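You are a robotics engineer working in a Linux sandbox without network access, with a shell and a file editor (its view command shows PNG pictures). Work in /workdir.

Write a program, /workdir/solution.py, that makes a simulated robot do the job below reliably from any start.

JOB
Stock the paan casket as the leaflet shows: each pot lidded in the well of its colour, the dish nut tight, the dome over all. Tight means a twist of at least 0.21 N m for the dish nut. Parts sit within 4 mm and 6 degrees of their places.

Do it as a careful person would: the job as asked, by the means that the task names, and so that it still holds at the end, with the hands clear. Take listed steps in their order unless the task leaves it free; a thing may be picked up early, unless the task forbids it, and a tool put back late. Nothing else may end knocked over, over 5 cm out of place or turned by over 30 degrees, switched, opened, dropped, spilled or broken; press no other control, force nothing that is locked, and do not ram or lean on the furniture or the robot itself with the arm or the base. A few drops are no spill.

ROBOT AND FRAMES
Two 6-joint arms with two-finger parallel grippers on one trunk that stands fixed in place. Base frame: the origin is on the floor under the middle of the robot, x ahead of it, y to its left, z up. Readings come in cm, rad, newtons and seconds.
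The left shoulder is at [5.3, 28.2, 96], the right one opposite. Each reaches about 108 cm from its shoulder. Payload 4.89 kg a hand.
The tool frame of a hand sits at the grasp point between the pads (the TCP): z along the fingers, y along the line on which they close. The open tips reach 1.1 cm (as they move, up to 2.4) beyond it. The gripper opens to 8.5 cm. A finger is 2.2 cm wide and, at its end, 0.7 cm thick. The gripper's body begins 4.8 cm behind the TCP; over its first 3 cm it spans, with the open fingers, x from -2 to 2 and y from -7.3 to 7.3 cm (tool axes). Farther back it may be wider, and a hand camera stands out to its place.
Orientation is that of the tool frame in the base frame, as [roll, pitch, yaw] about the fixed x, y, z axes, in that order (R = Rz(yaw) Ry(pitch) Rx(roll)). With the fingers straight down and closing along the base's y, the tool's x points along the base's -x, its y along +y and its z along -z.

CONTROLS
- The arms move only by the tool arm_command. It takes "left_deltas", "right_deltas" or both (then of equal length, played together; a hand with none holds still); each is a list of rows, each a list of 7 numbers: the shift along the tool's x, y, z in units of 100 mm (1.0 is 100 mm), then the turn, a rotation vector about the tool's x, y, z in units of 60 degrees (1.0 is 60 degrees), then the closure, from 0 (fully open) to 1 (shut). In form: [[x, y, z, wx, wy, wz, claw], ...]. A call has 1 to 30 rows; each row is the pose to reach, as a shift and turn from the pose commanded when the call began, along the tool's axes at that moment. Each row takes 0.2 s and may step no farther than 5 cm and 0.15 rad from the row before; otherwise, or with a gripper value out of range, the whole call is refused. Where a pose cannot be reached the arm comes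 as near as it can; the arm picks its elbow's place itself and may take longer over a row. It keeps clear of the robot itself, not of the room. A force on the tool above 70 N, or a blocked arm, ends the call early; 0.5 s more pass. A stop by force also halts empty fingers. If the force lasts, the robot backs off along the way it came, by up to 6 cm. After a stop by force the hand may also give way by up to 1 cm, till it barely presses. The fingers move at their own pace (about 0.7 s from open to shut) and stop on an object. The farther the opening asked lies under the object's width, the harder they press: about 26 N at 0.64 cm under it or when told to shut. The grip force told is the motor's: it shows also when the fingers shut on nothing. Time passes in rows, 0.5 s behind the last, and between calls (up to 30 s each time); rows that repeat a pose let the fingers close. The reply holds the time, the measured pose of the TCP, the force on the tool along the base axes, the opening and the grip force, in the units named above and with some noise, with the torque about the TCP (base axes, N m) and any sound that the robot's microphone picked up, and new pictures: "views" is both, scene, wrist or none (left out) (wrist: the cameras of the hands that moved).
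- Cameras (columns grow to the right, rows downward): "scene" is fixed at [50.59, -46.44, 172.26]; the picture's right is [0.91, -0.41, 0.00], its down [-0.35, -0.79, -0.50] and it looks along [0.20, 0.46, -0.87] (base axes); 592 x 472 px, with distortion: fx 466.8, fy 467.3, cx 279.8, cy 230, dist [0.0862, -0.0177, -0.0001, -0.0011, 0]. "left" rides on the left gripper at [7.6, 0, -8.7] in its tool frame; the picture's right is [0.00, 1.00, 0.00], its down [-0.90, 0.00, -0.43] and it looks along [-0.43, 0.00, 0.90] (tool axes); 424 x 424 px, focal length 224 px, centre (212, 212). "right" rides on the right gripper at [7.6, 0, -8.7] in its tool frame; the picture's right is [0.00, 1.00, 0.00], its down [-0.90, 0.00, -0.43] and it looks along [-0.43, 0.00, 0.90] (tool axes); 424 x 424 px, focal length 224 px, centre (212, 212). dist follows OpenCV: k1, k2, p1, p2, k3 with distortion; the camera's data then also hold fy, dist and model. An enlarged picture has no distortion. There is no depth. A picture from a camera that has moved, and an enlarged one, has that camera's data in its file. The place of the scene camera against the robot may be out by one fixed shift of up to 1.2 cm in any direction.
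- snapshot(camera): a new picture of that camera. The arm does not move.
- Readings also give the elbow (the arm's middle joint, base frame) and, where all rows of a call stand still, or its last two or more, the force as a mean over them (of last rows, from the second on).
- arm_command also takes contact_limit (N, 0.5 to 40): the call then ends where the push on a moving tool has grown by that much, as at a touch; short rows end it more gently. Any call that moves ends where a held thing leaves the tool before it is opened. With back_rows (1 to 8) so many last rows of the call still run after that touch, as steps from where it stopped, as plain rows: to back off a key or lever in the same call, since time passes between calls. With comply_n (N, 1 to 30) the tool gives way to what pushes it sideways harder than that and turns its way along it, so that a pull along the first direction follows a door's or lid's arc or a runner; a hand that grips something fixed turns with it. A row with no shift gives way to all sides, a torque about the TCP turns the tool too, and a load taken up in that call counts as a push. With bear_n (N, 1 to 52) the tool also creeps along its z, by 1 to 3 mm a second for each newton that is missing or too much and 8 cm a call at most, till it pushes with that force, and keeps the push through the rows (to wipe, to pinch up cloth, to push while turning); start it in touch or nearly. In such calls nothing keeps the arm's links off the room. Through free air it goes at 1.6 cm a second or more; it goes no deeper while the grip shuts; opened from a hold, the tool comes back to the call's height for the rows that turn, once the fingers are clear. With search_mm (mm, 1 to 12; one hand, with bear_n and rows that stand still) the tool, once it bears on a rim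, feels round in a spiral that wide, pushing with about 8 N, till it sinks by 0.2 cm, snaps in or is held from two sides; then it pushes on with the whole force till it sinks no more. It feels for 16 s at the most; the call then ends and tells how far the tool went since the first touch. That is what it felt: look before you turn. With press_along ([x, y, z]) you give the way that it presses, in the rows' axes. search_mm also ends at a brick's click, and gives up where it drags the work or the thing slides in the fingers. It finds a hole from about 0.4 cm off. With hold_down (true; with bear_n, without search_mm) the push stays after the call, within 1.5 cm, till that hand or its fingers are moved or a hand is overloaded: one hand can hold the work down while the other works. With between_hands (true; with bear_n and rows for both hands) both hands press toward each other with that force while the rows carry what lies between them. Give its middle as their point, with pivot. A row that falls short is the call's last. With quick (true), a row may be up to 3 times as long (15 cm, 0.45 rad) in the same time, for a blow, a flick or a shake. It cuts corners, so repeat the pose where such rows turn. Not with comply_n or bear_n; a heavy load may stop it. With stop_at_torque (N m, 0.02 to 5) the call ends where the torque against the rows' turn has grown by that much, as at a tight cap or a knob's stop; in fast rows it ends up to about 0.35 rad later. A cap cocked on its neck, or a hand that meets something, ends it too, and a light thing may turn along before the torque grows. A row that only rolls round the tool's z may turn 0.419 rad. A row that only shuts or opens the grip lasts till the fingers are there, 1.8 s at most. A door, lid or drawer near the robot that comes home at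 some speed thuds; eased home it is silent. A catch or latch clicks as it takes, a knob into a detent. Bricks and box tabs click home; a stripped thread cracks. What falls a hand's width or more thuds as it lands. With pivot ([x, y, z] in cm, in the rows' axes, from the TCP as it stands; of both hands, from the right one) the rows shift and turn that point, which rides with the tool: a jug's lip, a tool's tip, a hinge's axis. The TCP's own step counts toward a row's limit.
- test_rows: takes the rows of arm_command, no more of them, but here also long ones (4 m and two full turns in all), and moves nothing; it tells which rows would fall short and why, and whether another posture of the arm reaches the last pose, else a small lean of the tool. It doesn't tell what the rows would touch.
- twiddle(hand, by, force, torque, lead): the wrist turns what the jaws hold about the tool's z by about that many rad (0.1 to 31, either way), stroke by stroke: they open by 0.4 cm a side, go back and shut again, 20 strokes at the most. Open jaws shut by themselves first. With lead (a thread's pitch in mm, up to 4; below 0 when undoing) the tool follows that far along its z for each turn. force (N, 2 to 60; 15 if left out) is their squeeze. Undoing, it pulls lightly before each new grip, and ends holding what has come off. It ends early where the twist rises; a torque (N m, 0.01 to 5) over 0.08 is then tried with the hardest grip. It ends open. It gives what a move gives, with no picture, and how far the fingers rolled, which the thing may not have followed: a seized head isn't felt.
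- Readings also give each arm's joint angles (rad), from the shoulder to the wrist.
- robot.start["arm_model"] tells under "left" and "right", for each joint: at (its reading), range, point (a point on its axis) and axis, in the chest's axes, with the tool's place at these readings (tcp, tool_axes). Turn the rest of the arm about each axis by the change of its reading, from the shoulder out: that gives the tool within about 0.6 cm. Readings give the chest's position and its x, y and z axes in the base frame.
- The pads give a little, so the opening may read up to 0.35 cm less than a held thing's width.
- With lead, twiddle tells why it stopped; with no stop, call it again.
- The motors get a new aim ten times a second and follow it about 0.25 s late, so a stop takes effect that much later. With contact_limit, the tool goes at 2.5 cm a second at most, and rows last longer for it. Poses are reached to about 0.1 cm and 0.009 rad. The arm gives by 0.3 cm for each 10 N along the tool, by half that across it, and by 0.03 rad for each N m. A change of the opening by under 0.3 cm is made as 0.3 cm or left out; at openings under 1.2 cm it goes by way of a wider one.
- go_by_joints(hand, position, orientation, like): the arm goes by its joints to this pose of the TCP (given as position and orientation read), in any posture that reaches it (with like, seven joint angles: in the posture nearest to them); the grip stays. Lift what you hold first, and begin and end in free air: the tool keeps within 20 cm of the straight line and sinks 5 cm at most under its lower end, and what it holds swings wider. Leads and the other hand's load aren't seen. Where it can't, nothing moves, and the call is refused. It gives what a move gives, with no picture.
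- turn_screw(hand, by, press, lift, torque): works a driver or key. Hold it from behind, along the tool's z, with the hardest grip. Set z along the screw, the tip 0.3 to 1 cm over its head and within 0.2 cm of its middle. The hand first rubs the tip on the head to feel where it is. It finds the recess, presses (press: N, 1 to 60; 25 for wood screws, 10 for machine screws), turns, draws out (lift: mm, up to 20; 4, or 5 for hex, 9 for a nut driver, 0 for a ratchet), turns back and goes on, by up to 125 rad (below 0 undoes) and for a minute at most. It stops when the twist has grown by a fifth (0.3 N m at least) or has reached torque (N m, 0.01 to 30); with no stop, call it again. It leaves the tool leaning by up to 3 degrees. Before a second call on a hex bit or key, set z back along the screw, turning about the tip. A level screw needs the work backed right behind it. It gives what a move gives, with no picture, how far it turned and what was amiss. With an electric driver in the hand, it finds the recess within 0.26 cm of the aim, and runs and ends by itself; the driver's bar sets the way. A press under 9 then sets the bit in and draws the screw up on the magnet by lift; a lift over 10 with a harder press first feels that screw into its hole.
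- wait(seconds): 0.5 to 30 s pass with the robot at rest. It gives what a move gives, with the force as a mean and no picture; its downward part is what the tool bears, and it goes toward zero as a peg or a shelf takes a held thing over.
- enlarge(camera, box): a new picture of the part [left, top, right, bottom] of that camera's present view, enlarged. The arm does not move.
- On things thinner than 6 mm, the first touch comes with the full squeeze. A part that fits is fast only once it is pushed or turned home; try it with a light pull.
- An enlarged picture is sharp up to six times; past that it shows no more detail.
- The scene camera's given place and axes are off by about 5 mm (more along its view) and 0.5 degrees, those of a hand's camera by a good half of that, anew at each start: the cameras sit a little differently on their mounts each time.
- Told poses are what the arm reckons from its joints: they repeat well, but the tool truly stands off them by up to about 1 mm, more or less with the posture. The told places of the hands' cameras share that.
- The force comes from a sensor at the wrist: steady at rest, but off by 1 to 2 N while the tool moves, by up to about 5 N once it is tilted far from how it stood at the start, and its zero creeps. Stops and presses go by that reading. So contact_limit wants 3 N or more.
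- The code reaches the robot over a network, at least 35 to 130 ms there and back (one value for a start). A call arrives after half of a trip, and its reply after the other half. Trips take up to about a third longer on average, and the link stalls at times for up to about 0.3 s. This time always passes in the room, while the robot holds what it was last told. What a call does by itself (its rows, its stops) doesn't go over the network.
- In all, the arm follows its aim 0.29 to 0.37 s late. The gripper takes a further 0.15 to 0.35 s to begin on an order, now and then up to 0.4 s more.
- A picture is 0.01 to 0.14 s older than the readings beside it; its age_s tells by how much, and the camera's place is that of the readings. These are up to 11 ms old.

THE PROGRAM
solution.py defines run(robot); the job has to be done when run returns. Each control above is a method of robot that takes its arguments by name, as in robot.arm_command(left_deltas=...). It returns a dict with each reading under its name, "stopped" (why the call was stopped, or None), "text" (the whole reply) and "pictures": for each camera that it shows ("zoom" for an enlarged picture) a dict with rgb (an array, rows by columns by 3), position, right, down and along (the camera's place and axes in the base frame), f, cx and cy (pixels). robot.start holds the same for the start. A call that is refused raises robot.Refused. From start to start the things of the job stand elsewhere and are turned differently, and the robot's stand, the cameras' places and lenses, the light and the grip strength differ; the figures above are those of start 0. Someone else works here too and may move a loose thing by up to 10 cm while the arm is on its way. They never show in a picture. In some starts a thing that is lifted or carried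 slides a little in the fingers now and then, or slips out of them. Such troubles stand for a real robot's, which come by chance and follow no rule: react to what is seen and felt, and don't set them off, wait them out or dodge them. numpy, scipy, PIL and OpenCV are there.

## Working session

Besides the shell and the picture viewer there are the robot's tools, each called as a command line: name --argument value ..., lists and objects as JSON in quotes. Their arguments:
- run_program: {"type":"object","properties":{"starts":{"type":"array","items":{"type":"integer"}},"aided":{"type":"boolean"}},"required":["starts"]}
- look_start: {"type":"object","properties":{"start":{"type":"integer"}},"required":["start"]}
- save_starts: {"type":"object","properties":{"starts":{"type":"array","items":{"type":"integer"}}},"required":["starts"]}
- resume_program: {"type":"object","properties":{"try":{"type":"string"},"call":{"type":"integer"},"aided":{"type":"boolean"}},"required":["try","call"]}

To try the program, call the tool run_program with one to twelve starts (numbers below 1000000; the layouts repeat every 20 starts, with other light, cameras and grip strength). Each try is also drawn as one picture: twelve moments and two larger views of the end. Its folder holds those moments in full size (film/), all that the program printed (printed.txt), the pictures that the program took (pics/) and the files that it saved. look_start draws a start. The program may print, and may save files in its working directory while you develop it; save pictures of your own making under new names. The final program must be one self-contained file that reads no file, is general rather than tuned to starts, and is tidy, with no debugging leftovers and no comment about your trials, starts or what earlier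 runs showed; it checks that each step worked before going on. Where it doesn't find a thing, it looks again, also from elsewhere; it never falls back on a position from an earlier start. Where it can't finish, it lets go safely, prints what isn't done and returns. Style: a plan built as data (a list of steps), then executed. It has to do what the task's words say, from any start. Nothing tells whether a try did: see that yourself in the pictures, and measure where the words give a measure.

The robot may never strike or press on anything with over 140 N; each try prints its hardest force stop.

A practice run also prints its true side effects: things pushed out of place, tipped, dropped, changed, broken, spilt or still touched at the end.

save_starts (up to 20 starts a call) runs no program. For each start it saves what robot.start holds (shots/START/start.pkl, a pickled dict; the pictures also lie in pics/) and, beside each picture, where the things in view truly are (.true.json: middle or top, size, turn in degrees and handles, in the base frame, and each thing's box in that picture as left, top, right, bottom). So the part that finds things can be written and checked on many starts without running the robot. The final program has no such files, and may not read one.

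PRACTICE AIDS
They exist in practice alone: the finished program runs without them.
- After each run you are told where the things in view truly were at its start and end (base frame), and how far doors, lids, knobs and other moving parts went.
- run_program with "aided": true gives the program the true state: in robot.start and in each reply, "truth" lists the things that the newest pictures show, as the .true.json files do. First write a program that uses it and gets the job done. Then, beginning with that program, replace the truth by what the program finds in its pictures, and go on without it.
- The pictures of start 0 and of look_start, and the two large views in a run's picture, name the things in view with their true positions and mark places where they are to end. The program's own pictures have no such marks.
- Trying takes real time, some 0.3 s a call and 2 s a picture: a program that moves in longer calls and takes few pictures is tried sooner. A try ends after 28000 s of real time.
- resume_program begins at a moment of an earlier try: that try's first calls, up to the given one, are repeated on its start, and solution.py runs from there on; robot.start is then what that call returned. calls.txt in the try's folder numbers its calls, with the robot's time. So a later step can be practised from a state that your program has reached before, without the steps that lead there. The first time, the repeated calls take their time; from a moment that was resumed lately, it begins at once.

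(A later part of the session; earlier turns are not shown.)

View /tmp/m2.png

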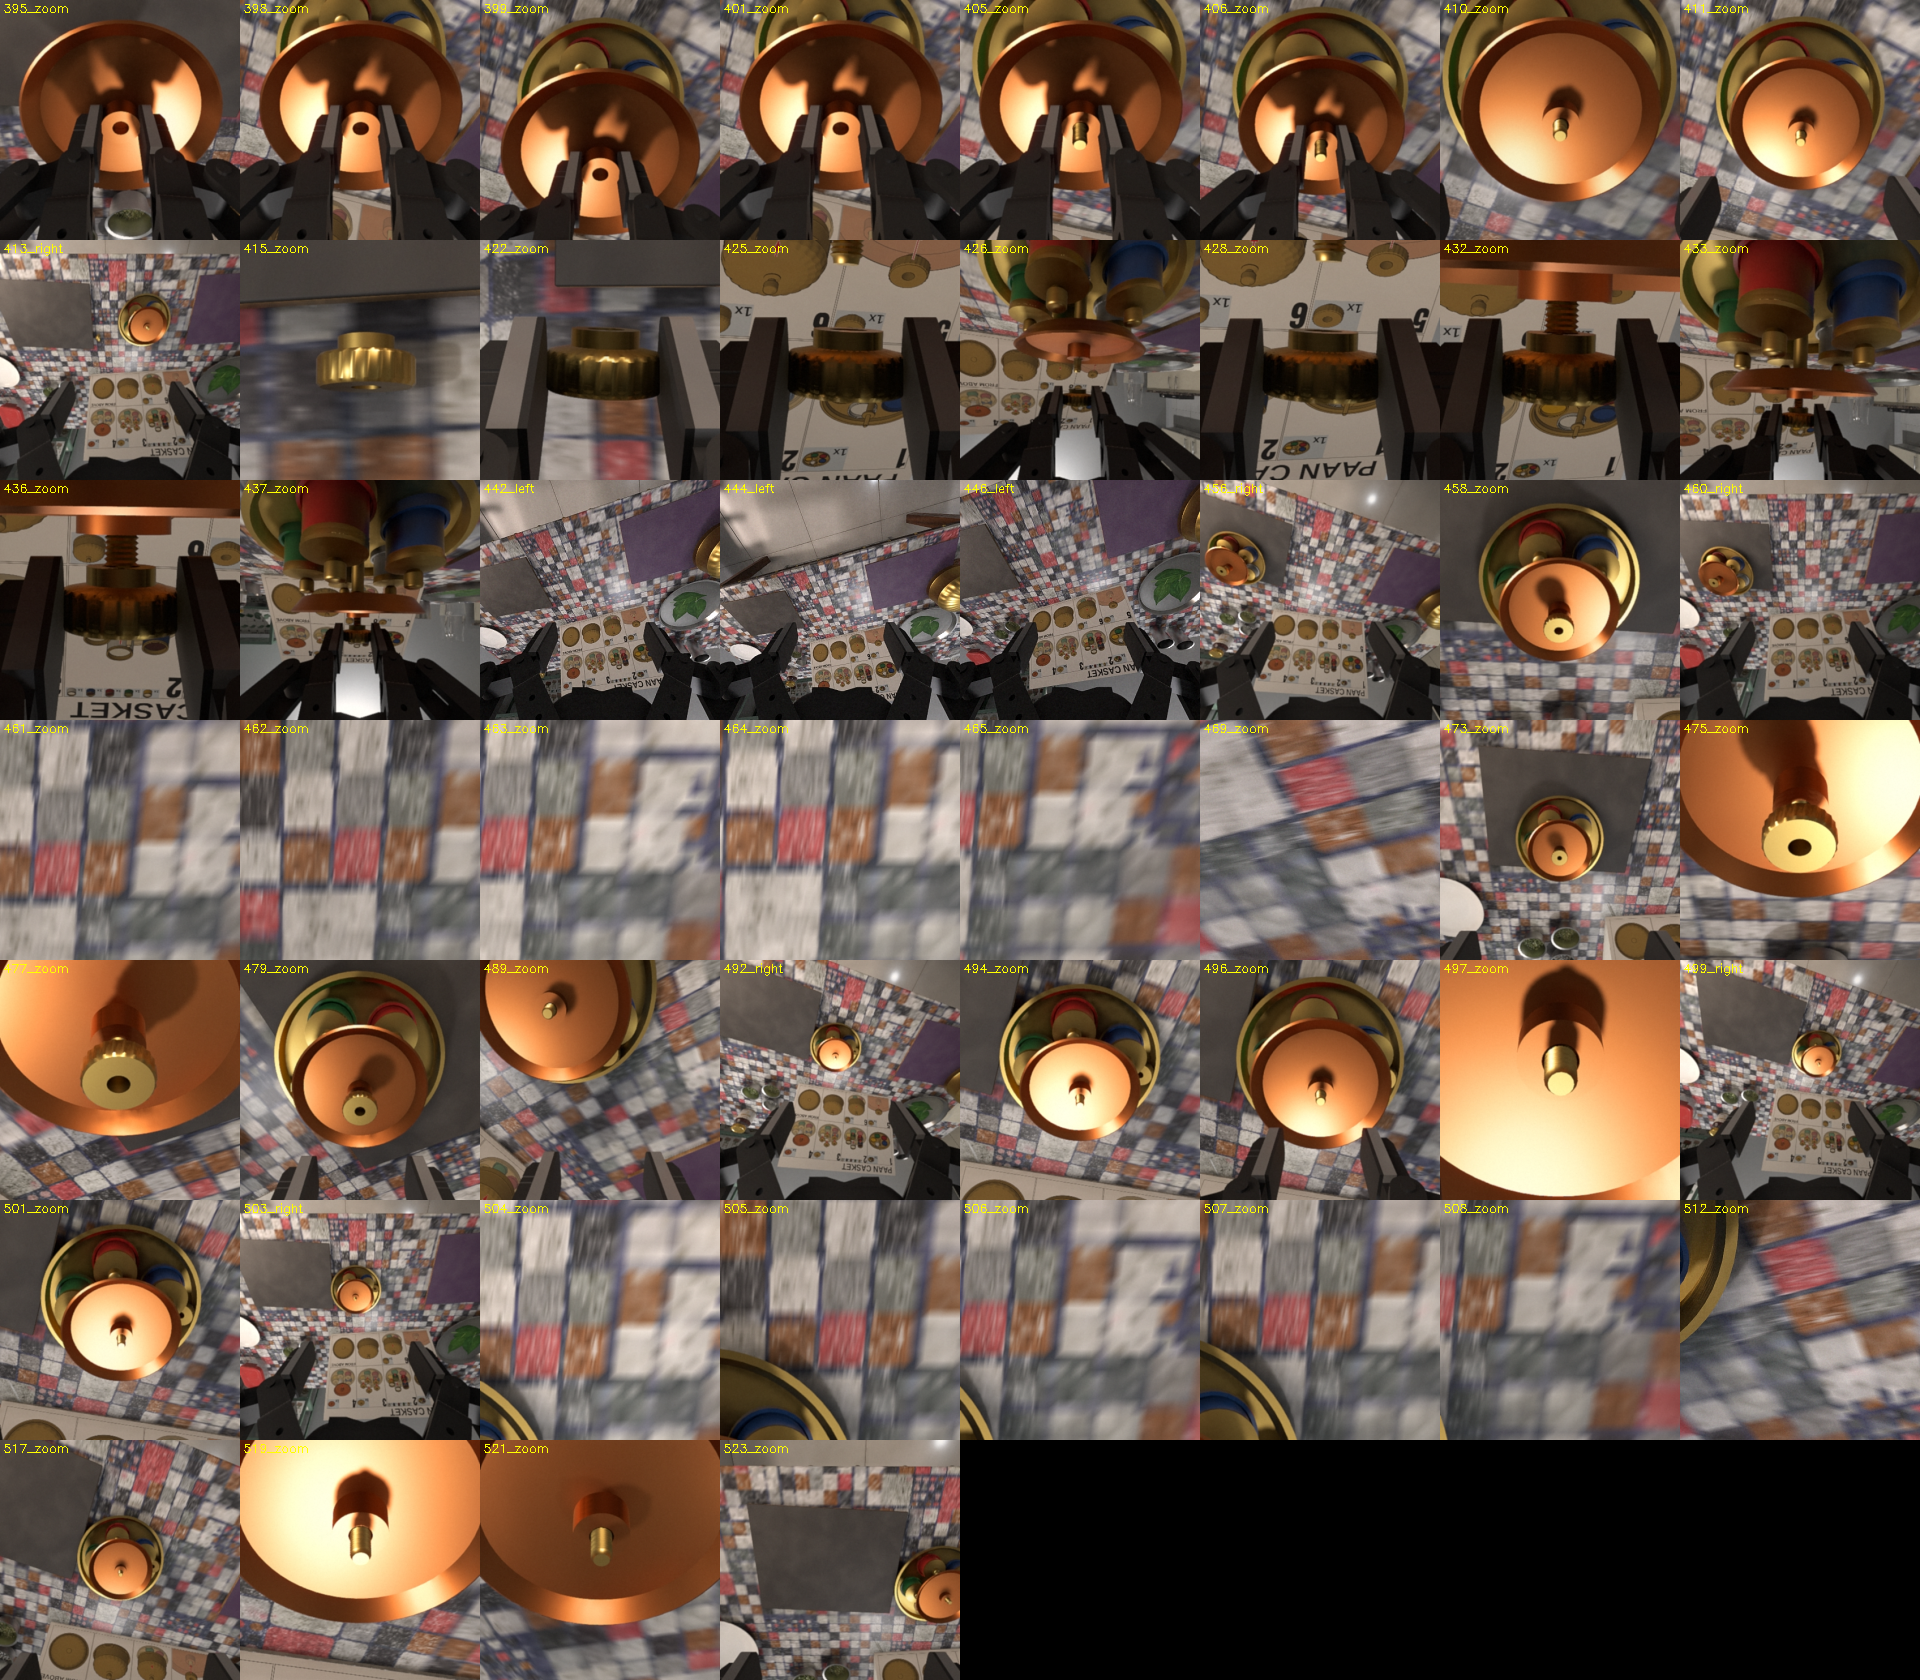

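```bash
cd /workdir/dev; wc -l p*.py; diff <(cat old/final_candidate2.py) ../solution.py && echo same; ls ../runs | tail -5; cat p4_job.py | sed -n 1,420p
```

```text
  335 p1_geometry.py
  434 p2_vision.py
  295 p3_arm.py
  849 p4_job.py
 1913 total
same
032_start3015
032_start3016
032_start3017
032_start3018
032_start3021


# ---------------------------------------------------------------- the job

WORKTOP = 76.0          # first guess of the table's height; the tray's fit replaces it
TALLEST = 16.5          # no part reaches higher over the table
CARRY = 11.0            # loads and finger tips travel this high over the table, clear of the post
DEPTH = 19.0            # the work area ends this far behind the tray; the leaflet and the crockery stand there
TWISTS = (0.3, 0.3, 0.28, 0.26, 0.25, 0.25)     # N m for the nut; less where the pads or the tray slip first
RELEASE = 0.6           # the fingers open by this much to let a seated part go
# Looks over the table: how far ahead of and beside the tray, the hand's yaw and lean, the least score to follow up.
SWEEPS = ((-8, 30, 0, 5, 0.33), (-8, 30, 35, 18, 0.33), (-5, 6, -20, 8, 0.3), (-12, 42, -30, 0, 0.25),
          (0, 34, 60, 10, 0.2))
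REACH = {POT: 1.0, LID: -2.0, DISH: 1.0, NUT: 1.0, DOME: -6.0}   # stretch to spare straight over the post


class Job:
    """What the robot knows of the table, and the steps that it takes."""

    def __init__(self, robot):
        self.arms = [Arm(robot, "right"), Arm(robot, "left")]
        self.table = WORKTOP
        self.tray = None
        self.home = None            # where the tray stood when first seen
        self.slid = False
        self.loose = []             # parts that lie about
        self.guesses = []           # what may be parts, still to be looked at closely
        self.astray = None          # where a part was last known to be before it went missing
        self.reference = None       # an arm and its picture of the table before the last part was taken
        self.vacated = []           # parts as they lay before they were taken
        self.missed = []            # poses of grasps that failed

    # ---- what stands where

    @property
    def back(self):
        return np.inf if self.home is None else self.home[0] + DEPTH

    def things(self, *but):
        return [thing for thing in (self.tray, *self.loose, *self.guesses) if thing and thing not in but]

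    def missing(self, shape, *more):
        known = [*self.loose, *(self.tray.cargo if self.tray else ()), *(arm.load for arm in self.arms if arm.load)]
        return shape.count - sum(thing.shape is shape for thing in (*known, *more))

    def lacking(self):
        return [shape for shape in PARTS if self.missing(shape) > 0]

    def skyline_known(self):
        return all(self.missing(shape, *self.guesses) <= 0 for shape in (DOME, DISH))

    def room(self, *but):
        return Room(self.things(*but), self.table + (BOARD if self.skyline_known() else TALLEST), self.back)

    def blockers(self, arm, pose, *but):
        solids = [solid for thing in self.things(*but) for solid in thing.solids()]
        return solids + ([pose.carry(arm.load)] if arm.load and arm.load not in but else [])

    def nearest_first(self, point):
        return sorted(self.arms, key=lambda arm: norm(flat(point - arm.base)))

    def sits(self, part, seat):
        off = part.middle - self.tray.seated(seat).middle
        thread, tilt = (NUT_STARTED.height - NUT_HOME.height, 9) if seat.shape is NUT else (0, 5)
        return norm(flat(off)) < 0.3 and -0.35 - thread < off[2] < 0.35 and part.tilt < tilt

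    def lose(self, part):
        """Strikes a part off the books, to be searched for round its last place."""
        self.loose.remove(part)
        self.astray = part.middle

    # ---- getting about

    def travel(self, arm, goal, opening=None):
        """Takes the hand to the goal through free air, with the other arm out of the way."""
        for other in self.arms:
            if other is not arm and norm(other.pose.tcp - self.parking(other).tcp) > 3:
                self.drive(other, self.parking(other))
        if opening is not None:
            arm.asked = min(opening, OPEN)
        self.drive(arm, goal)

    def parking(self, arm):
        place = flat(arm.base) + [41, 6 * arm.sign, self.table + 32]
        axes = attitude(0)
        return Pose(place, swing(axes @ arm.load.axis, UP) @ axes if arm.load else axes)

    def drive(self, arm, goal):
        points = self.room().route(arm, goal, self.table + CARRY)
        if points is None:
            raise Trouble(f"there is no clear way for the {arm.side} arm")
        pace = 2.5 if arm.load else 4.0
        arm.follow([pose for a, b in zip(points, points[1:]) for pose in arm.line(a, b, pace)] + [goal])
        if not arm.stopped and norm(arm.pose.tcp - goal.tcp) > 0.25:
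            arm.glide(goal)
        if arm.stopped or norm(arm.pose.tcp - goal.tcp) > 1 or arm.pose.turn_from(goal) > 4:
            raise Trouble(f"the {arm.side} arm fell short of its goal ({arm.stopped})")

    def rise(self, arm, level=CARRY):
        """Lifts the hand straight out of its work, till the tips or the load are this high over the table."""
        lowest = arm.pose.carry(arm.load).bottom if arm.load else arm.pose.tcp[2] - 2.5
        height = self.table + level - lowest
        if height > 0.3:
            near = arm.pose.shifted(min(height, 2.0) * UP) if arm.load else arm.pose.back(min(height, 3.0))
            far = arm.within_reach(near.shifted((arm.pose.tcp[2] + height - near.tcp[2]) * UP), 0.3)
            if arm.follow([*arm.line(arm.pose, near, 0.7), *arm.line(near, far, 2.0), far]):
                raise Trouble(f"the lift was stopped ({arm.stopped})")

    # ---- looking

    def overlook(self, arm, point, yaw, lean, half=None):
        """A picture of the table round a point, from high up."""
        for more in (0, 10, 20):
            pose = arm.facing(point, attitude(yaw, lean + more), 48, 12)
            if arm.spare(pose) > 1:
                break
        self.travel(arm, arm.within_reach(pose), OPEN)
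        return arm.view((), point if half else None, half)

    def vantages(self, arm, thing):
        """Poses for close looks at a thing, best first, each from another side than those before."""
        room, options, used = self.room(), [], []
        nearest = 16 + 2 * thing.shape.size
        for yaw, lean, farther in itertools.product(range(-90, 91, 30), (0, 12, 25), (0, 6, 13)):
            pose = arm.facing(thing.middle, attitude(arm.aim(thing.middle) + yaw, lean), nearest + farther, 18)
            slant = angle(arm.camera(pose)[0] - thing.middle, thing.axis)
            if arm.spare(pose) > 1:
                cost = 0.05 * abs(slant - (44 if thing.shape in SMALL else 25)) + 0.08 * farther
                options.append((cost + 0.006 * pose.turn_from(arm.pose), pose))

        def hindrance(pose):
            if room.clearance(arm, pose, OPEN) < 2.0 or any(pose.turn_from(other) < 40 for other in used):
                return np.inf
            return 4 * (1 - arm.sight(pose, self.blockers(arm, pose, thing)).share(thing))

        while pose := cheapest(options, hindrance)[1]:
            used.append(pose)
            yield pose

    def close_up(self, arm, thing, spread):
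        return arm.view(self.blockers(arm, arm.pose, thing), thing.middle, thing.shape.size + spread + 0.3)

    def look_at(self, arm, thing, spread=1.5, firmness=2.0):
        """A picture of a known thing from where the hand is, and the thing's pose fitted to it."""
        view = self.close_up(arm, thing, spread)
        return view, track(view, thing, spread, firmness)

    def inspect(self, guess):
        """Looks closely at what may be a part; gives what it is, or nothing. An odd find has to show twice."""
        shapes = SMALL if guess.shape in SMALL else [guess.shape]
        for arm in self.nearest_first(guess.middle):
            last, blanks = None, 0
            for pose in itertools.islice(self.vantages(arm, guess), 4):
                self.travel(arm, pose, OPEN)
                view = self.close_up(arm, guess, 2.5)
                thing = identify(view, last or guess, shapes, [self.tray, *self.loose], self.table)
                if thing.score < SURE:
                    blanks += 1
                    if blanks > 1 or thing.score < 0.25 and last is None:
                        return None
                    continue
                again = last is not None and alike(thing, last, 0.8)
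                colour = view.colour(thing) if 32 < angle(view.eye - thing.middle, thing.axis) < 148 else None
                last = replace(thing, colour=last.colour if colour is None and again else colour)
                plain = (thing.score > 0.6 and thing.tilt < 40 and thing.bottom < self.table + BOARD + 0.5
                         and not overlap(thing, self.tray, 1))
                if (plain or again) and (thing.shape is not POT or last.colour is not None):
                    return last
        return None

    def look_at_tray(self, arm, spread=1.5, least=SURE):
        """Fits the tray, on the table, from where the hand is; tells whether it showed near its last known place."""
        view, tray = self.look_at(arm, self.tray, spread, 3.0)
        if abs(tray.bottom - self.table) > 0.4:
            tray = track(view, self.tray, spread, 100.0)
        if tray.score >= least:
            self.tray = tray
        return tray.score >= least

    def look_at_load(self, arm):
        """Sees how the part sits in the fingers; tells whether it showed."""
        arm.check_load()
        part = arm.pose.carry(arm.load)
        view = arm.view(self.blockers(arm, arm.pose, arm.load), part.middle, part.shape.size + 1.2)
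        fits = [refine(view, part, part.shape.size / 28, 0.5), best_fit(view, nearby(part), 1.0, 2, 0.5)]
        if max(fit.score for fit in fits) < 0.5:
            guesses = [replace(part, middle=part.middle + deeper * arm.pose.axes[:, 2],
                               axes=turn(arm.pose.axes[:, 1], pitch) @ part.axes)
                       for deeper in (-0.5, 0.5, 1.0) for pitch in range(-45, 46, 9)]
            fits.append(best_fit(view, guesses, 1.2, 4, 0.5))
        fit = max(fits, key=lambda t: t.score - 0.15 * norm(t.middle - part.middle))
        if fit.score > 0.35:
            arm.load = arm.pose.take(fit)
        return fit.score > 0.35

    @staticmethod
    def well_colours(view, tray):
        """The colours of the wells, or of the pots in them, as far as they show."""
        seats = [pot if pot in tray.cargo else well for pot, well in zip(POT_SEATS, WELLS)]
        colours = [view.colour(tray.seated(seat), tray.solids()) for seat in seats]
        return np.array([[np.nan] * 2 if colour is None else colour for colour in colours])

    def with_wells_named(self, view, tray, last):
        """The tray, turned by fifths to stand as it did last; if it has been moved, by its wells' colours."""
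        def mismatch(turned):
            cost = angle(turned.axes[:, 0], last.axes[:, 0]) / 120
            if last.colour is not None and norm(flat(tray.middle - last.middle)) > 1.5:
                cost += np.nan_to_num(norm(self.well_colours(view, turned) - last.colour), nan=0.5).sum()
            return cost

        return min((replace(tray, axes=tray.axes @ turn(UP, 72 * k)) for k in range(5)), key=mismatch)

    # ---- steps: finding things

    def find_tray(self):
        """Finds the tray from high up, with a hand that is free, and then looks at it closely."""
        last, free = self.tray, [arm for arm in self.arms if not arm.load]
        middle = flat(sum(arm.base for arm in self.arms) / 2) + [76, 0, 0] if last is None else flat(last.middle)
        for ahead, higher, arm in itertools.product((0, -14, 10), (0, -5, 5) if last is None else (0,), free):
            point = middle + [ahead, 6 * arm.sign, self.table + higher]
            view = self.overlook(arm, point, -15 * arm.sign, 10)
            for guess in find_large(view, TRAY, self.table + higher, self.back, last):
                try:
                    self.tray = replace(guess, colour=last and last.colour)
                    for pose in itertools.islice(self.vantages(arm, self.tray), 2):
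                        self.travel(arm, pose)
                        view, tray = self.look_at(arm, self.tray, 2.5, 0.5)
                        if tray.score >= SURE:
                            if last is None:
                                self.home, self.table = tray.middle, tray.bottom
                            last = self.with_wells_named(view, tray, last or tray)
                            return
                finally:
                    self.tray = last
        raise Trouble("the tray isn't to be seen")

    def calibrate(self, side):
        """Works out how the camera sits on the hand from looks at the tray from several sides."""
        arm = next(arm for arm in self.arms if arm.side == side)
        arm.mount_error, sightings = (np.zeros(3), np.zeros(3)), []
        for yaw, lean, distance in ((-105, 0, 27), (-30, -15, 30), (0, 25, 42), (30, 20, 27), (105, 0, 27)):
            point = self.tray.at(2.0)
            wanted, room = attitude(arm.aim(point) + yaw * arm.sign, lean), self.room()
            outward = np.cross(point - arm.base, UP)
            poses = [arm.facing(point, turn(outward, more) @ wanted, distance + farther, 17)
                     for more in range(0, 41, 5) for farther in (0, 4, 8)]
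            for pose in poses:
                if arm.spare(pose) > 1 and room.clearance(arm, pose, OPEN) > 1:
                    self.travel(arm, pose, OPEN)
                    view, tray = self.look_at(arm, self.tray, 2.0, 0.5)
                    if tray.score < SURE:
                        raise Trouble("the tray isn't where it was")
                    sightings.append((view, tray))
                    break
        if len(sightings) < 4:
            raise Trouble("the tray can't be seen from enough sides")
        shift, rotation, middle, misfit = mount_error(sightings)
        if misfit > 0.07:
            raise Trouble("the looks at the tray don't agree")
        arm.mount_error = shift, rotation
        self.tray = replace(self.tray, middle=middle)
        self.table = self.tray.bottom
        if self.tray.colour is None:
            colours = np.array([self.well_colours(view, tray) for view, tray in sightings])
            if np.isnan(colours).all(axis=0).any():
                raise Trouble("a well's colour didn't show")
            self.tray.colour = np.nanmedian(colours, axis=0)

    def scan(self, arm, point, yaw, lean):
        """Looks over a stretch of the table: forgets parts that have gone, and gives what may be new ones."""
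        view, found = self.overlook(arm, flat(point) + (self.table + 1) * UP, yaw, lean, 24), []
        for thing in self.things() if self.skyline_known() else ():
            past = view.behind(self.blockers(arm, arm.pose, thing))
            if past.share(thing) > 0.8 and best_fit(past, [thing], 0.6, 1).score < 0.25:
                if thing is self.tray:
                    raise Trouble("the tray isn't where it was")
                self.loose.remove(thing)
        for shape in (DOME, DISH):
            if shape in self.lacking():
                found += find_large(view, shape, self.table, self.back)
        if small := [shape for shape in self.lacking() if shape in SMALL]:
            taken = self.things() + [thing for thing in found if thing.score > SURE]
            found += find_small(view, small, self.table, taken, self.back - 3, any_way=self.reference is not None)
        return found

    def take_reference(self, arm, part):
        """Keeps a picture of the way from the part to the tray, against which to find it should it fall."""
        point = flat(part.middle + self.tray.middle) / 2 + self.table * UP
        self.reference = arm, self.overlook(arm, point, 0, 5)

    def changes(self):
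        """Looks again as for the reference picture; gives what may be a missing part where the two differ."""
        (arm, before), found = self.reference, []
        self.travel(arm, before.hand, OPEN)
        view = arm.view()
        for shape in self.lacking():
            for spot in changed_spots(view, before, shape, self.table, 5, self.back):
                close = self.close_up(arm, Thing(shape, spot), 3.5)
                fits = any_way_fits(close, shape, spot, self.things(), self.table, 1.2 * shape.radius ** 0.7 + 0.7)
                found.append(likeliest(close, fits, self.things(), self.table))
        return apart(sorted([thing for thing in found if thing.score > 0.2], key=lambda t: -t.score))

    def searches(self):
        """Gives lists of what may be parts, from ever more thorough looks, first where one went astray."""
        point = self.astray
        if self.reference:
            yield self.changes()
        if point is not None:
            arm = self.nearest_first(point)[0]
            yield [thing for thing in self.scan(arm, point, arm.aim(point), 5) if thing.score > 0.33]
            yield [Thing(self.lacking()[0], point)]
        for ahead, aside, yaw, lean, least in SWEEPS:
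            found = [thing for arm in self.arms
                     for thing in self.scan(arm, self.home + [ahead, aside * arm.sign, 0], yaw * arm.sign, lean)]
            yield apart([thing for thing in sorted(found, key=lambda t: -t.score) if thing.score > least])
        for yaw in range(0, 360, 36) if self.reference else ():
            yield [Thing(self.lacking()[0], self.tray.at(3) + 5.5 * heading(yaw))]

    def take_stock(self):
        """Finds every part that isn't seated."""
        searches = self.searches()
        while self.lacking():
            self.guesses = []
            guesses = next(searches, None)
            if guesses is None:
                raise Missing("not found: " + ", ".join(shape.name for shape in self.lacking()))
            self.guesses = sorted(guesses, key=lambda t: (t.shape is not DOME, t.score < SURE, -t.middle[1]))
            while self.guesses and self.lacking():
                thing = self.inspect(self.guesses[0])
                del self.guesses[0]
                if thing:
                    self.loose.append(thing)
            for thing in sorted(self.loose, key=lambda t: t.score):
                if self.missing(thing.shape) < 0:
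                    self.loose.remove(thing)
        self.guesses, self.astray = [], None

    def pairs(self, seats):
        """The loose parts that belong to these free seats, as (part, seat); pots go by their colours."""
        parts = [thing for thing in self.loose if thing.shape is seats[0].shape]
        if seats[0].shape is not POT:
            return [(part, min(seats, key=lambda seat: norm(self.tray.seated(seat).middle - part.middle)))
                    for part in parts]
        errors = [(sum(norm(pot.colour - self.tray.colour[seat.well]) ** 2 for pot, seat in zip(order, seats)), order)
                  for order in itertools.permutations(parts)]
        return list(zip(min(errors, key=lambda pair: pair[0])[1], seats))

    # ---- planning a part's way

    def best_placing(self, arm, load, opening, target, room, near=None):
        """The cost and the pose of the best way to set the load down as the target stands, and to open so far."""
        above = (self.table + CARRY - target.bottom) * UP
        aside = flat(target.middle - self.tray.middle)
        first = bearing(aside) if norm(aside) > 1 else arm.aim(target.middle)
        options = []
        for pose in placings(load, target, first):
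            spare = min(arm.spare(pose), arm.spare(pose.shifted(above)))
            if spare > 0.4:
                yaw = abs(arm.yaw_and_lean(pose)[0] - arm.aim(pose.tcp))
                options.append((0.003 * yaw + (0.02 * pose.turn_from(near) if near else 0) + 0.3 / spare, pose))

        def narrowness(pose):
            cost = 0
            for share in (0, 0.2, 0.45, 1):
                if cost < np.inf:
                    gap = room.clearance(arm, pose.shifted(share * above), opening, enough=1.0)
                    cost = max(cost, tightness(gap, 1.0))
            return cost

        return cheapest(options, narrowness)

    def best_grasp(self, arm, part, seat, near=None, awkward=False):
        """The cost and the best grasp that can seat the part; with no seat, the one that rights it most.

        Only where nothing else fits is a part taken awkwardly: off its middle, and as if it didn't lean a little.
        """
        room, onward, options, given = self.room(part), {}, [], part
        if part.tilt < 4 or awkward and not 30 < part.tilt < 150:
            part = replace(part, axes=np.eye(3) if part.tilt < 90 else FINGERS_DOWN)
        board = min(self.table + BOARD, part.middle[2] - 0.35)
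        floor = 0.13 + (max(part.bottom, board) if 4 <= part.tilt < 80 else min(part.bottom, board))
        for grip in part.shape.grips[:1 if seat else None]:
            for grasp in end_grasps(arm, part, grip) if grip.endwise else grasps(arm, part, grip, floor, awkward):
                pose = grasp.pose
                spare = min(arm.spare(pose), arm.spare(pose.back(9)))
                if spare > 0.6:
                    lean, tilt = righting_lean(pose.take(part))
                    slant, yaw = angle(pose.axes[:, 2], -UP), abs(arm.yaw_and_lean(pose)[0] - arm.aim(pose.tcp))
                    cost = 0.03 * abs(grasp.lean) if seat else 0.05 * tilt + 0.01 * abs(lean)
                    cost += 0.02 * slant + 0.004 * yaw + 0.7 / grasp.bite + 0.5 / spare + 2 * abs(pose.axes[2, 1])
                    cost += 2 * sum(norm(pose.tcp - old.tcp) < 1 and pose.turn_from(old) < 20 for old in self.missed)
                    options.append((cost + 2 * grasp.scant + (0.02 * pose.turn_from(near) if near else 0), grasp))

        def surcharge(grasp):
            if seat and grasp.lean not in onward:
                onward[grasp.lean] = self.best_placing(
                    arm, grasp.pose.take(part), grasp.grip.width + RELEASE, self.tray.seated(seat), room)[0]
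            cost = onward.get(grasp.lean, 0)
            for back, opening, wanted in ((0, grasp.opening, 1.2), (4, grasp.opening, 1.5), (9, grasp.opening, 2.0),
                                          (0, grasp.grip.width, 0.3)):
                if cost < np.inf:
                    gap = room.clearance(arm, grasp.pose.back(back), opening, enough=wanted)
                    cost += tightness(gap, wanted) / (1 + back / 4)
            return cost

        cost, grasp = cheapest(options, surcharge)
        if grasp or seat or awkward or part.shape not in SMALL:
            return cost, grasp
        cost, grasp = self.best_grasp(arm, given, None, near, True)
        return cost + 5, grasp

    def free_spots(self, shape):
        """Points of the table or a board where a part may be stood: where one stood level, or between the boards."""
        spots = [flat(part.middle) + part.bottom * UP for part in self.vacated
                 if part.bottom < self.table + BOARD + 0.3 and part.middle[0] + shape.radius < self.back
                 and (part.tilt < 3 or part.shape is shape not in SMALL)]
        if shape in SMALL:
            front = min(thing.middle[0] for thing in (*self.things(), *self.vacated))
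            spots += [np.array([x, self.home[1] + aside, self.table])
                      for x in np.arange(front + 2, self.home[0] + 8, 3) for aside in (-6, 0, 6)]
```

```bash
cd /workdir/dev; cat p4_job.py | sed -n 420,850p
```

```text
                      for x in np.arange(front + 2, self.home[0] + 8, 3) for aside in (-6, 0, 6)]
        margin = 2.5 if shape in SMALL else 0.5
        return [spot for spot in spots if not any(overlap(Thing(shape, spot), old, margin) for old in self.things())]

    # ---- taking and setting down

    def approach(self, grasp):
        """Feels its way down from over a grasp, and shuts the fingers."""
        arm, pose, width = grasp.arm, grasp.pose, grasp.grip.width
        self.missed.append(pose)
        if not arm.glide(pose.back(1.8), 0.5, contact_limit=6):
            arm.glide(pose, 0.22, contact_limit=3.5)
        if arm.stopped and (pose.tcp - arm.pose.tcp) @ pose.axes[:, 2] > 0.6:
            raise Trouble("the fingers met something on their way")
        if arm.stopped:
            arm.glide(arm.pose.back(0.12 + tip_reach(width) - tip_reach(arm.opening)), 0.3)
        arm.set_opening(0)
        if not -0.5 < arm.opening - width < 0.35:
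            arm.set_opening(max(arm.opening, width) + grasp.grip.slack)
            raise Trouble(f"the fingers didn't close on a part {width} cm wide")
        self.missed.pop()

    def pick(self, part, grasp, seat):
        """Takes the part, after looks from right over the grasp, and lifts it."""
        arm = grasp.arm
        self.take_reference(arm, part)
        for _ in range(3):
            self.travel(arm, grasp.pose.back(9), grasp.opening)
            seen = self.look_at(arm, part)[1]
            self.lose(part)
            if seen.score < (0.3 if alike(seen, part, 0.5) else SURE):
                raise Trouble(f"the {part.shape.name} isn't where it was")
            self.loose.append(part := seen)
            grasp = self.best_grasp(arm, part, seat, grasp.pose)[1]
            if grasp is None:
                raise Trouble(f"the {part.shape.name} can't be taken as it lies")
            if norm(grasp.pose.back(9).tcp - arm.pose.tcp) < 2 and grasp.pose.turn_from(arm.pose) < 12:
                break
        self.travel(arm, grasp.pose.back(7), grasp.opening)
        self.lose(part)
        self.approach(grasp)
        self.vacated.append(part)
        load = arm.pose.take(part)
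        squared = load.axis * ([0, 1, 0] if grasp.grip.endwise else [1, 0, 1])
        arm.load = replace(load, middle=load.middle * [1, 0, 1], axes=swing(load.axis, squared) @ load.axes)
        arm.grip = grasp.grip
        self.rise(arm)
        self.look_at_load(arm)

    def tray_vantage(self, arm, above):
        """A pose near `above` from which the camera sees enough of the tray past the load."""
        room, options = self.room(), []
        axis = arm.load.middle @ above.axes.T + above.tcp
        for yaw, aside in itertools.product(range(-135, 136, 45), (0, 4, 8, 12)):
            axes = turn(UP, yaw) @ above.axes
            pose = Pose(axis - axes @ arm.load.middle - aside * unit(flat(axes[:, 0])), axes)
            if arm.spare(pose) > 0.3:
                options.append((0.01 * abs(yaw) + 0.06 * aside, pose))

        def hindrance(pose):
            if norm(pose.tcp - above.tcp) > 0.01 and room.clearance(arm, pose, arm.opening, arm.load) < 1.2:
                return np.inf
            return 15 * max(0.0, 0.38 - arm.sight(pose, self.blockers(arm, pose, self.tray)).share(self.tray))

        return cheapest(options, hindrance)[1] or above

    def line_up(self, arm, seat):
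        """Brings the load right over its seat, by fresh looks at both; gives the pose that seats it."""
        goal, tray_steady = None, False
        for _ in range(8):
            target = self.tray.seated(seat)
            goal = self.best_placing(arm, arm.load, arm.grip.width + RELEASE, target, self.room(), goal)[1]
            if goal is None:
                if not self.bring_tray_near():
                    raise Trouble(f"the {seat.shape.name} can't be set down as it is held")
                tray_steady = False
                continue
            above = goal.shifted((self.table + CARRY - target.bottom) * UP)
            self.travel(arm, above if tray_steady else self.tray_vantage(arm, above))
            before = arm.load
            if not self.look_at_load(arm):
                raise Trouble(f"the {seat.shape.name} doesn't show in the fingers")
            if tray_steady:
                if norm(arm.load.middle - before.middle) < 0.2 and angle(arm.load.axis, before.axis) < 3:
                    return goal.shifted(goal.axes @ (before.middle - arm.load.middle) / 2)
            elif self.look_at_tray(arm):
                tray_steady = norm(self.tray.seated(seat).middle - target.middle) < 1
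            else:
                self.find_tray()
        raise Trouble(f"the {seat.shape.name} doesn't come to rest over its place")

    def lower(self, arm, goal, seat):
        """Lowers the load till it bears. Where it stops short, feels round for the post or pushes on gently."""
        guide, beyond = seat.entry - seat.height, goal.shifted(-0.5 * UP)
        if not arm.glide(goal.shifted((guide + 0.7) * UP), 0.5, contact_limit=6):
            arm.glide(beyond, 0.15, contact_limit=4)
        arm.check_load()
        short = arm.pose.tcp[2] - goal.tcp[2]
        if seat.shape in (DISH, NUT) and abs(short - guide) < 0.35:
            arm.follow([arm.pose] * 5, bear_n=8, search_mm=3, press_along=(-UP @ arm.pose.axes).tolist())
        elif 0.17 < short < guide + 0.2:
            arm.glide(beyond, 0.15, contact_limit=10)

    def place(self, arm, seat):
        """Sets the load into its seat and lets go only once it is seen there; gives the part as it was left."""
        for _ in range(3):
            self.lower(arm, self.line_up(arm, seat), seat)
            self.look_at_load(arm)
            if self.look_at_tray(arm, 0.6, 0.35):
                off = arm.pose.carry(arm.load).middle - self.tray.seated(seat).middle
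                if norm(flat(off)) < 0.35 and abs(off[2]) < 0.35:
                    return self.let_go(arm, RELEASE)
            self.rise(arm)
        raise Trouble(f"the {seat.shape.name} doesn't go into its place")

    def let_go(self, arm, slack):
        """Opens the fingers and draws them back; gives the part as it was left."""
        part, arm.load = arm.pose.carry(arm.load), None
        self.astray = part.middle
        arm.set_opening(max(arm.opening, arm.grip.width) + slack)
        self.rise(arm)
        return part

    def confirm(self, arm, part, seat):
        """Checks from above that a part sits in its seat, and books it there."""
        self.loose.append(part)
        try:
            higher = max(0.0, part.top + 8 - arm.pose.tcp[2])
            self.travel(arm, arm.within_reach(arm.pose.shifted(higher * UP)), OPEN)
            for _ in range(2):
                seen = self.look_at(arm, part, 1.0)[1]
                if seen.score >= SURE and (seat == DOME_SEAT or self.look_at_tray(arm)) and self.sits(seen, seat):
                    self.tray.cargo += (seat,)
                    return
                self.travel(arm, next(self.vantages(arm, part), arm.pose))
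        finally:
            self.lose(part)
        raise Trouble(f"the {seat.shape.name} doesn't sit in its place")

    def put_down(self, arm):
        """Stands the load on a free place, as upright as the hand can lean."""
        shape, room, opening = arm.load.shape, self.room(), arm.grip.width + arm.grip.slack
        for share in (1, 0.8, 0.5, 0):
            axes = attitude(0, share * righting_lean(arm.load)[0])
            height = shape.depth(axes @ arm.load.axis) + 1

            def placing(spot):
                return self.best_placing(
                    arm, replace(arm.load, axes=axes.T), opening, Thing(shape, spot + height * UP), room)

            spots = [(0.03 * norm(spot - arm.pose.tcp), spot) for spot in self.free_spots(shape)]
            spot = cheapest(spots, lambda spot: placing(spot)[0])[1]
            if spot is not None:
                above = placing(spot)[1].shifted((self.table + CARRY - spot[2] - 1) * UP)
                if room.route(arm, above, self.table + CARRY):
                    self.travel(arm, above)
                    break
        height = arm.pose.carry(arm.load).bottom - self.table
        if not arm.glide(arm.pose.shifted(min(0.0, BOARD + 1.5 - height) * UP), 0.5, contact_limit=6):
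            arm.glide(arm.pose.shifted(-3 * UP), 0.15, contact_limit=4)
        self.let_go(arm, arm.grip.slack)

    def uncovered(self):
        """The seated parts that can be lifted off, each with its seat."""
        cargo = self.tray.cargo
        if DISH_SEAT in cargo:
            seats = [DISH_SEAT] if cargo[-1] == DISH_SEAT else []
        else:
            seats = [seat for seat in cargo if seat.shape is LID or LID_SEATS[seat.well] not in cargo]
        return {self.tray.seated(seat): seat for seat in seats}

    def lay_aside(self, parts):
        """Stands one of these parts where it can be taken better, or else what is in the fingers' way to it."""
        seated = self.uncovered()
        in_the_way = [other for other in (*self.loose, *seated) if other not in parts and overlap(other, parts[0], 2.4)]
        for part in *parts, *sorted(in_the_way, key=lambda other: norm(other.middle - parts[0].middle)):
            books = self.tray.cargo, self.loose
            if part in seated:
                self.tray.cargo = tuple(seat for seat in self.tray.cargo if seat != seated[part])
                self.loose = [*self.loose, part]
            grasp = min((self.best_grasp(arm, part, None) for arm in self.arms), key=lambda plan: plan[0])[1]
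            if grasp:
                self.pick(part, grasp, None)
                return self.put_down(grasp.arm)
            self.tray.cargo, self.loose = books
        self.lose(parts[0])
        raise Trouble(f"the {parts[0].shape.name} can't be taken as it lies")

    # ---- steps: doing the work

    def fill(self, seats):
        """Puts a part into each of these seats, kind after kind, but first takes off what has fallen on the tray."""
        for _ in range(len(seats) + 8):
            free = [seat for seat in seats if seat not in self.tray.cargo]
            if not free:
                return
            self.take_stock()
            strays = [part for part in self.loose if overlap(part, self.tray, 0)]
            if not strays:
                self.bring_tray_near()
            pairs = self.pairs([seat for seat in free if seat.shape is free[0].shape])
            if not self.seat_one([(part, seat) for part, seat in pairs if part in strays or not strays]):
                self.lay_aside(strays or [part for part, _ in pairs])
        raise Trouble("the parts keep coming to lie badly")

    def seat_one(self, pairs):
        """Seats the part that is easiest to take; tells whether there was any."""
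        plans = []
        for part, seat in pairs:
            if self.sits(part, seat):
                self.loose.remove(part)
                self.tray.cargo += (seat,)
                return True
            for arm in self.nearest_first(part.middle):
                cost, grasp = self.best_grasp(arm, part, seat)
                if grasp:
                    plans.append((cost, part, grasp, seat))
                    break
        if plans:
            _, part, grasp, seat = min(plans, key=lambda plan: plan[0])
            self.pick(part, grasp, seat)
            self.confirm(grasp.arm, self.place(grasp.arm, seat), seat)
        return bool(plans)

    def spare_over_post(self, arm, middle):
        return arm.spare(Pose(flat(middle) + (self.table + 16) * UP, attitude(arm.aim(middle))))

    def in_reach(self, middle):
        """Tells whether the parts still to come could be put on a tray that stood here."""
        needs = [(self.nearest_first(part.middle)[0], REACH[part.shape]) for part in self.loose]
        needs += [(arm, REACH[arm.load.shape]) for arm in self.arms if arm.load]
        spares = {arm: self.spare_over_post(arm, middle) for arm in self.arms}
        turnable = NUT_HOME in self.tray.cargo or max(spares.values()) > REACH[NUT]
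        return turnable and all(spares[arm] > spare for arm, spare in needs)

    def way_is_free(self, goal):
        """Tells whether the tray can slide straight to this place."""
        way = flat(np.linspace(self.tray.middle, goal, 12))
        for part in self.loose:
            gaps = norm(way - flat(part.middle)) - TRAY.radius - part.shape.size
            if gaps.min() < min(0.7, gaps[0] - 0.05):
                return False
        return True

    def bring_tray_near(self):
        """Slides the tray toward the robot, between the boards, if it is out of reach. Tells whether it did."""
        if self.in_reach(self.tray.middle):
            return False
        spots = [self.home + [-nearer, aside, 0] for nearer in np.arange(-6, 18, 0.5) for aside in np.arange(-2, 2.1)]
        spots = [spot for spot in spots if self.in_reach(spot + [1.2, 0, 0])]
        for spot in sorted(spots, key=lambda spot: norm(spot - self.tray.middle) + abs(spot[1] - self.home[1]) / 2):
            if self.way_is_free(spot):
                self.slide_tray(spot)
                return True
        return False

    def tray_grasp(self, arm, goal, near):
        """The cost and the best grasp that slides the tray to the goal by whatever is topmost on its post."""
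        on_post = [seat for seat in self.tray.cargo if seat.well is None]
        handle = self.tray.seated(on_post[-1]) if on_post else self.tray
        shift, room, options = flat(goal - self.tray.middle), self.room(self.tray), []
        for grasp in grasps(arm, handle, replace(handle.shape.grips[0], leans=(0, 10, 20, 30)), self.table):
            poses = grasp.pose.back(9), grasp.pose, grasp.pose.shifted(shift), grasp.pose.shifted(shift).back(5)
            if not grasp.scant and min(map(arm.spare, poses)) > 0.8:
                options.append((0.03 * grasp.lean + 0.01 * grasp.pose.turn_from(near) + 1 / grasp.bite, grasp))
        return cheapest(options, lambda grasp: max(
            tightness(room.clearance(arm, grasp.pose.shifted(share * shift), 5.0), 2.0) for share in (0, 0.5, 1)))

    def slide_tray(self, goal):
        """Slides the tray over the table."""
        plans = [self.tray_grasp(arm, goal, arm.pose) for arm in self.arms if not arm.load]
        grasp = min(plans, key=lambda plan: plan[0])[1]
        for _ in range(2):
            if grasp:
                arm = grasp.arm
                self.travel(arm, grasp.pose.back(9), grasp.opening)
                if not self.look_at_tray(arm):
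                    raise Trouble("the tray isn't where it was")
                grasp = self.tray_grasp(arm, goal, grasp.pose)[1]
            if grasp is None:
                raise Trouble("the tray is out of reach")
            if grasp.pose.turn_from(arm.pose) < 12:
                break
        self.travel(arm, grasp.pose.back(7))
        self.approach(grasp)
        start, self.slid = arm.pose.tcp, True
        arm.glide(arm.pose.shifted(flat(goal - self.tray.middle)), 0.5, contact_limit=25)
        self.tray = replace(self.tray, middle=self.tray.middle + flat(arm.pose.tcp - start))
        arm.set_opening(grasp.opening)
        arm.glide(arm.within_reach(arm.pose.back(8), 0.3), 1.0)
        if not self.look_at_tray(arm) or norm(flat(self.tray.middle - goal)) > 1.5:
            raise Trouble("the tray didn't slide to where it should")

    def slide_tray_back(self):
        """Slides the tray back to near its first place, as far as the dome can still be put on."""
        away = flat(self.tray.middle - self.home)
        if self.slid and norm(away) > 4.5:
            for distance in np.arange(3.5, norm(away) - 1, 0.5):
                spot = self.home + distance * unit(away)
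                if self.in_reach(spot + [1.2, 0, 0]) and self.way_is_free(spot):
                    return self.slide_tray(spot)

    def thread_left(self, arm, axes):
        """Looks at the nut on the post; gives how far it has still to go down."""
        above = Pose(self.tray.seated(NUT_STARTED).middle + 7 * UP, axes)
        self.travel(arm, arm.within_reach(above, 0.3), NUT.grips[0].width + NUT.grips[0].slack)
        if not self.look_at_tray(arm):
            raise Trouble("the tray isn't where it was")
        guess, cargo = self.tray.seated(NUT_STARTED), self.tray.cargo
        self.tray.cargo = cargo[:-1]
        nut = self.look_at(arm, replace(guess, middle=guess.middle - 0.35 * UP), 1.0, 0.5)[1]
        if nut.score < SURE or norm(flat(nut.middle - guess.middle)) > 0.3:
            self.astray = guess.middle
            raise Trouble("the nut isn't on the post")
        self.tray.cargo = cargo
        return nut.middle[2] - self.tray.seated(NUT_HOME).middle[2]

    def tighten(self):
        """Screws the nut down, till it has met the full twist and is seen at the foot of its thread."""
        if NUT_HOME in self.tray.cargo:
            return
        self.fill([*POT_SEATS, *LID_SEATS, DISH_SEAT, NUT_STARTED])
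        self.bring_tray_near()
        arm = max(self.arms, key=lambda arm: min(self.spare_over_post(arm, self.tray.middle), 2.0)
                  - norm(arm.pose.tcp - self.tray.middle) / 100)
        grip, axes = NUT.grips[0], attitude(arm.aim(self.tray.middle))
        left = self.thread_left(arm, axes)
        for twist in TWISTS:
            grasp = Grasp(arm, Pose(self.tray.at(NUT_HOME.height + left - 0.1 + tip_reach(grip.width)), axes), grip)
            self.travel(arm, grasp.pose.back(4))
            self.approach(grasp)
            radians = max(2.0, 2 * np.pi * 10 * left / THREAD_PITCH + 8)
            for _ in range(4):
                if radians > 0.5 and not arm.stopped:
                    reply = arm.call("twiddle", hand=arm.side, by=min(radians, 25), lead=THREAD_PITCH, torque=twist)
                    radians -= abs(reply["fingers rolled"])
            firm = "torque asked" in (arm.stopped or "")
            arm.set_opening(grasp.opening)
            arm.glide(arm.pose.back(4), 1.0)
            left = self.thread_left(arm, axes)
            if firm and left < 0.2:
                self.tray.cargo = (*self.tray.cargo[:-1], NUT_HOME)
                return
        raise Trouble("the nut doesn't come tight")

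    def clear_hands(self):
        for arm in self.arms:
            self.drive(arm, self.parking(arm))

    # ---- when something goes wrong

    def empty_hands(self):
        """Sets down what the hands still hold, and lifts them."""
        for arm in self.arms:
            if arm.load:
                arm.set_opening(0)
                if arm.opening > 0.6:
                    self.rise(arm)
                    self.put_down(arm)
                else:
                    self.astray, arm.load = flat(arm.pose.tcp) + (self.table + 3) * UP, None
            elif arm.asked < 1:
                arm.set_opening(arm.opening + 1.4)
            self.rise(arm, CARRY if self.skyline_known() else TALLEST + 2)

    def recover(self):
        """Starts afresh with empty hands and a new look at the tray, which a fallen part may hide."""
        self.empty_hands()
        try:
            self.find_tray()
        except Trouble:
            if self.astray is None or not self.lacking():
                raise

    def stand_down(self):
        self.empty_hands()
        self.clear_hands()


# ---------------------------------------------------------------- the plan

@dataclass(frozen=True)
class Step:
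    text: str
    action: object
    arguments: tuple = ()
    tries: int = 6
    needed: bool = True


PLAN = [
    Step("find the tray", Job.find_tray, tries=1),
    Step("calibrate the right hand's camera", Job.calibrate, ("right",), tries=4),
    Step("calibrate the left hand's camera", Job.calibrate, ("left",), tries=4),
    Step("find the parts", Job.take_stock, tries=4),
    Step("put each pot into the well of its colour", Job.fill, (POT_SEATS,), tries=10),
    Step("put a lid on each pot", Job.fill, (POT_SEATS + LID_SEATS,), tries=10),
    Step("put the leaf dish onto the post", Job.fill, (POT_SEATS + LID_SEATS + [DISH_SEAT],)),
    Step("screw the nut on tight", Job.tighten, tries=8),
    Step("slide the tray back", Job.slide_tray_back, tries=2, needed=False),
    Step("put the dome over all", Job.fill, ([DOME_SEAT],)),
    Step("take the hands away", Job.clear_hands, tries=2),
]


def perform(job, step):
    """Does one step, starting afresh after each trouble; tells whether it worked."""
    searches_in_vain = 0
    for attempt in range(step.tries):
        try:
            if attempt:
                job.recover()
            step.action(job, *step.arguments)
            return True
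        except Exception as trouble:    # whatever went wrong, a part may still be in the fingers
            print(f"{step.text}: {trouble}")
            searches_in_vain += isinstance(trouble, Missing)
            if searches_in_vain > 1:
                break
    return False


def run(robot):
    job = Job(robot)
    for number, step in enumerate(PLAN):
        if not perform(job, step) and step.needed:
            print("not done:", "; ".join(left.text for left in PLAN[number:-1]))
            perform(job, Step("let go", Job.stand_down, tries=1))
            return
    print("the casket is stocked and closed")
```

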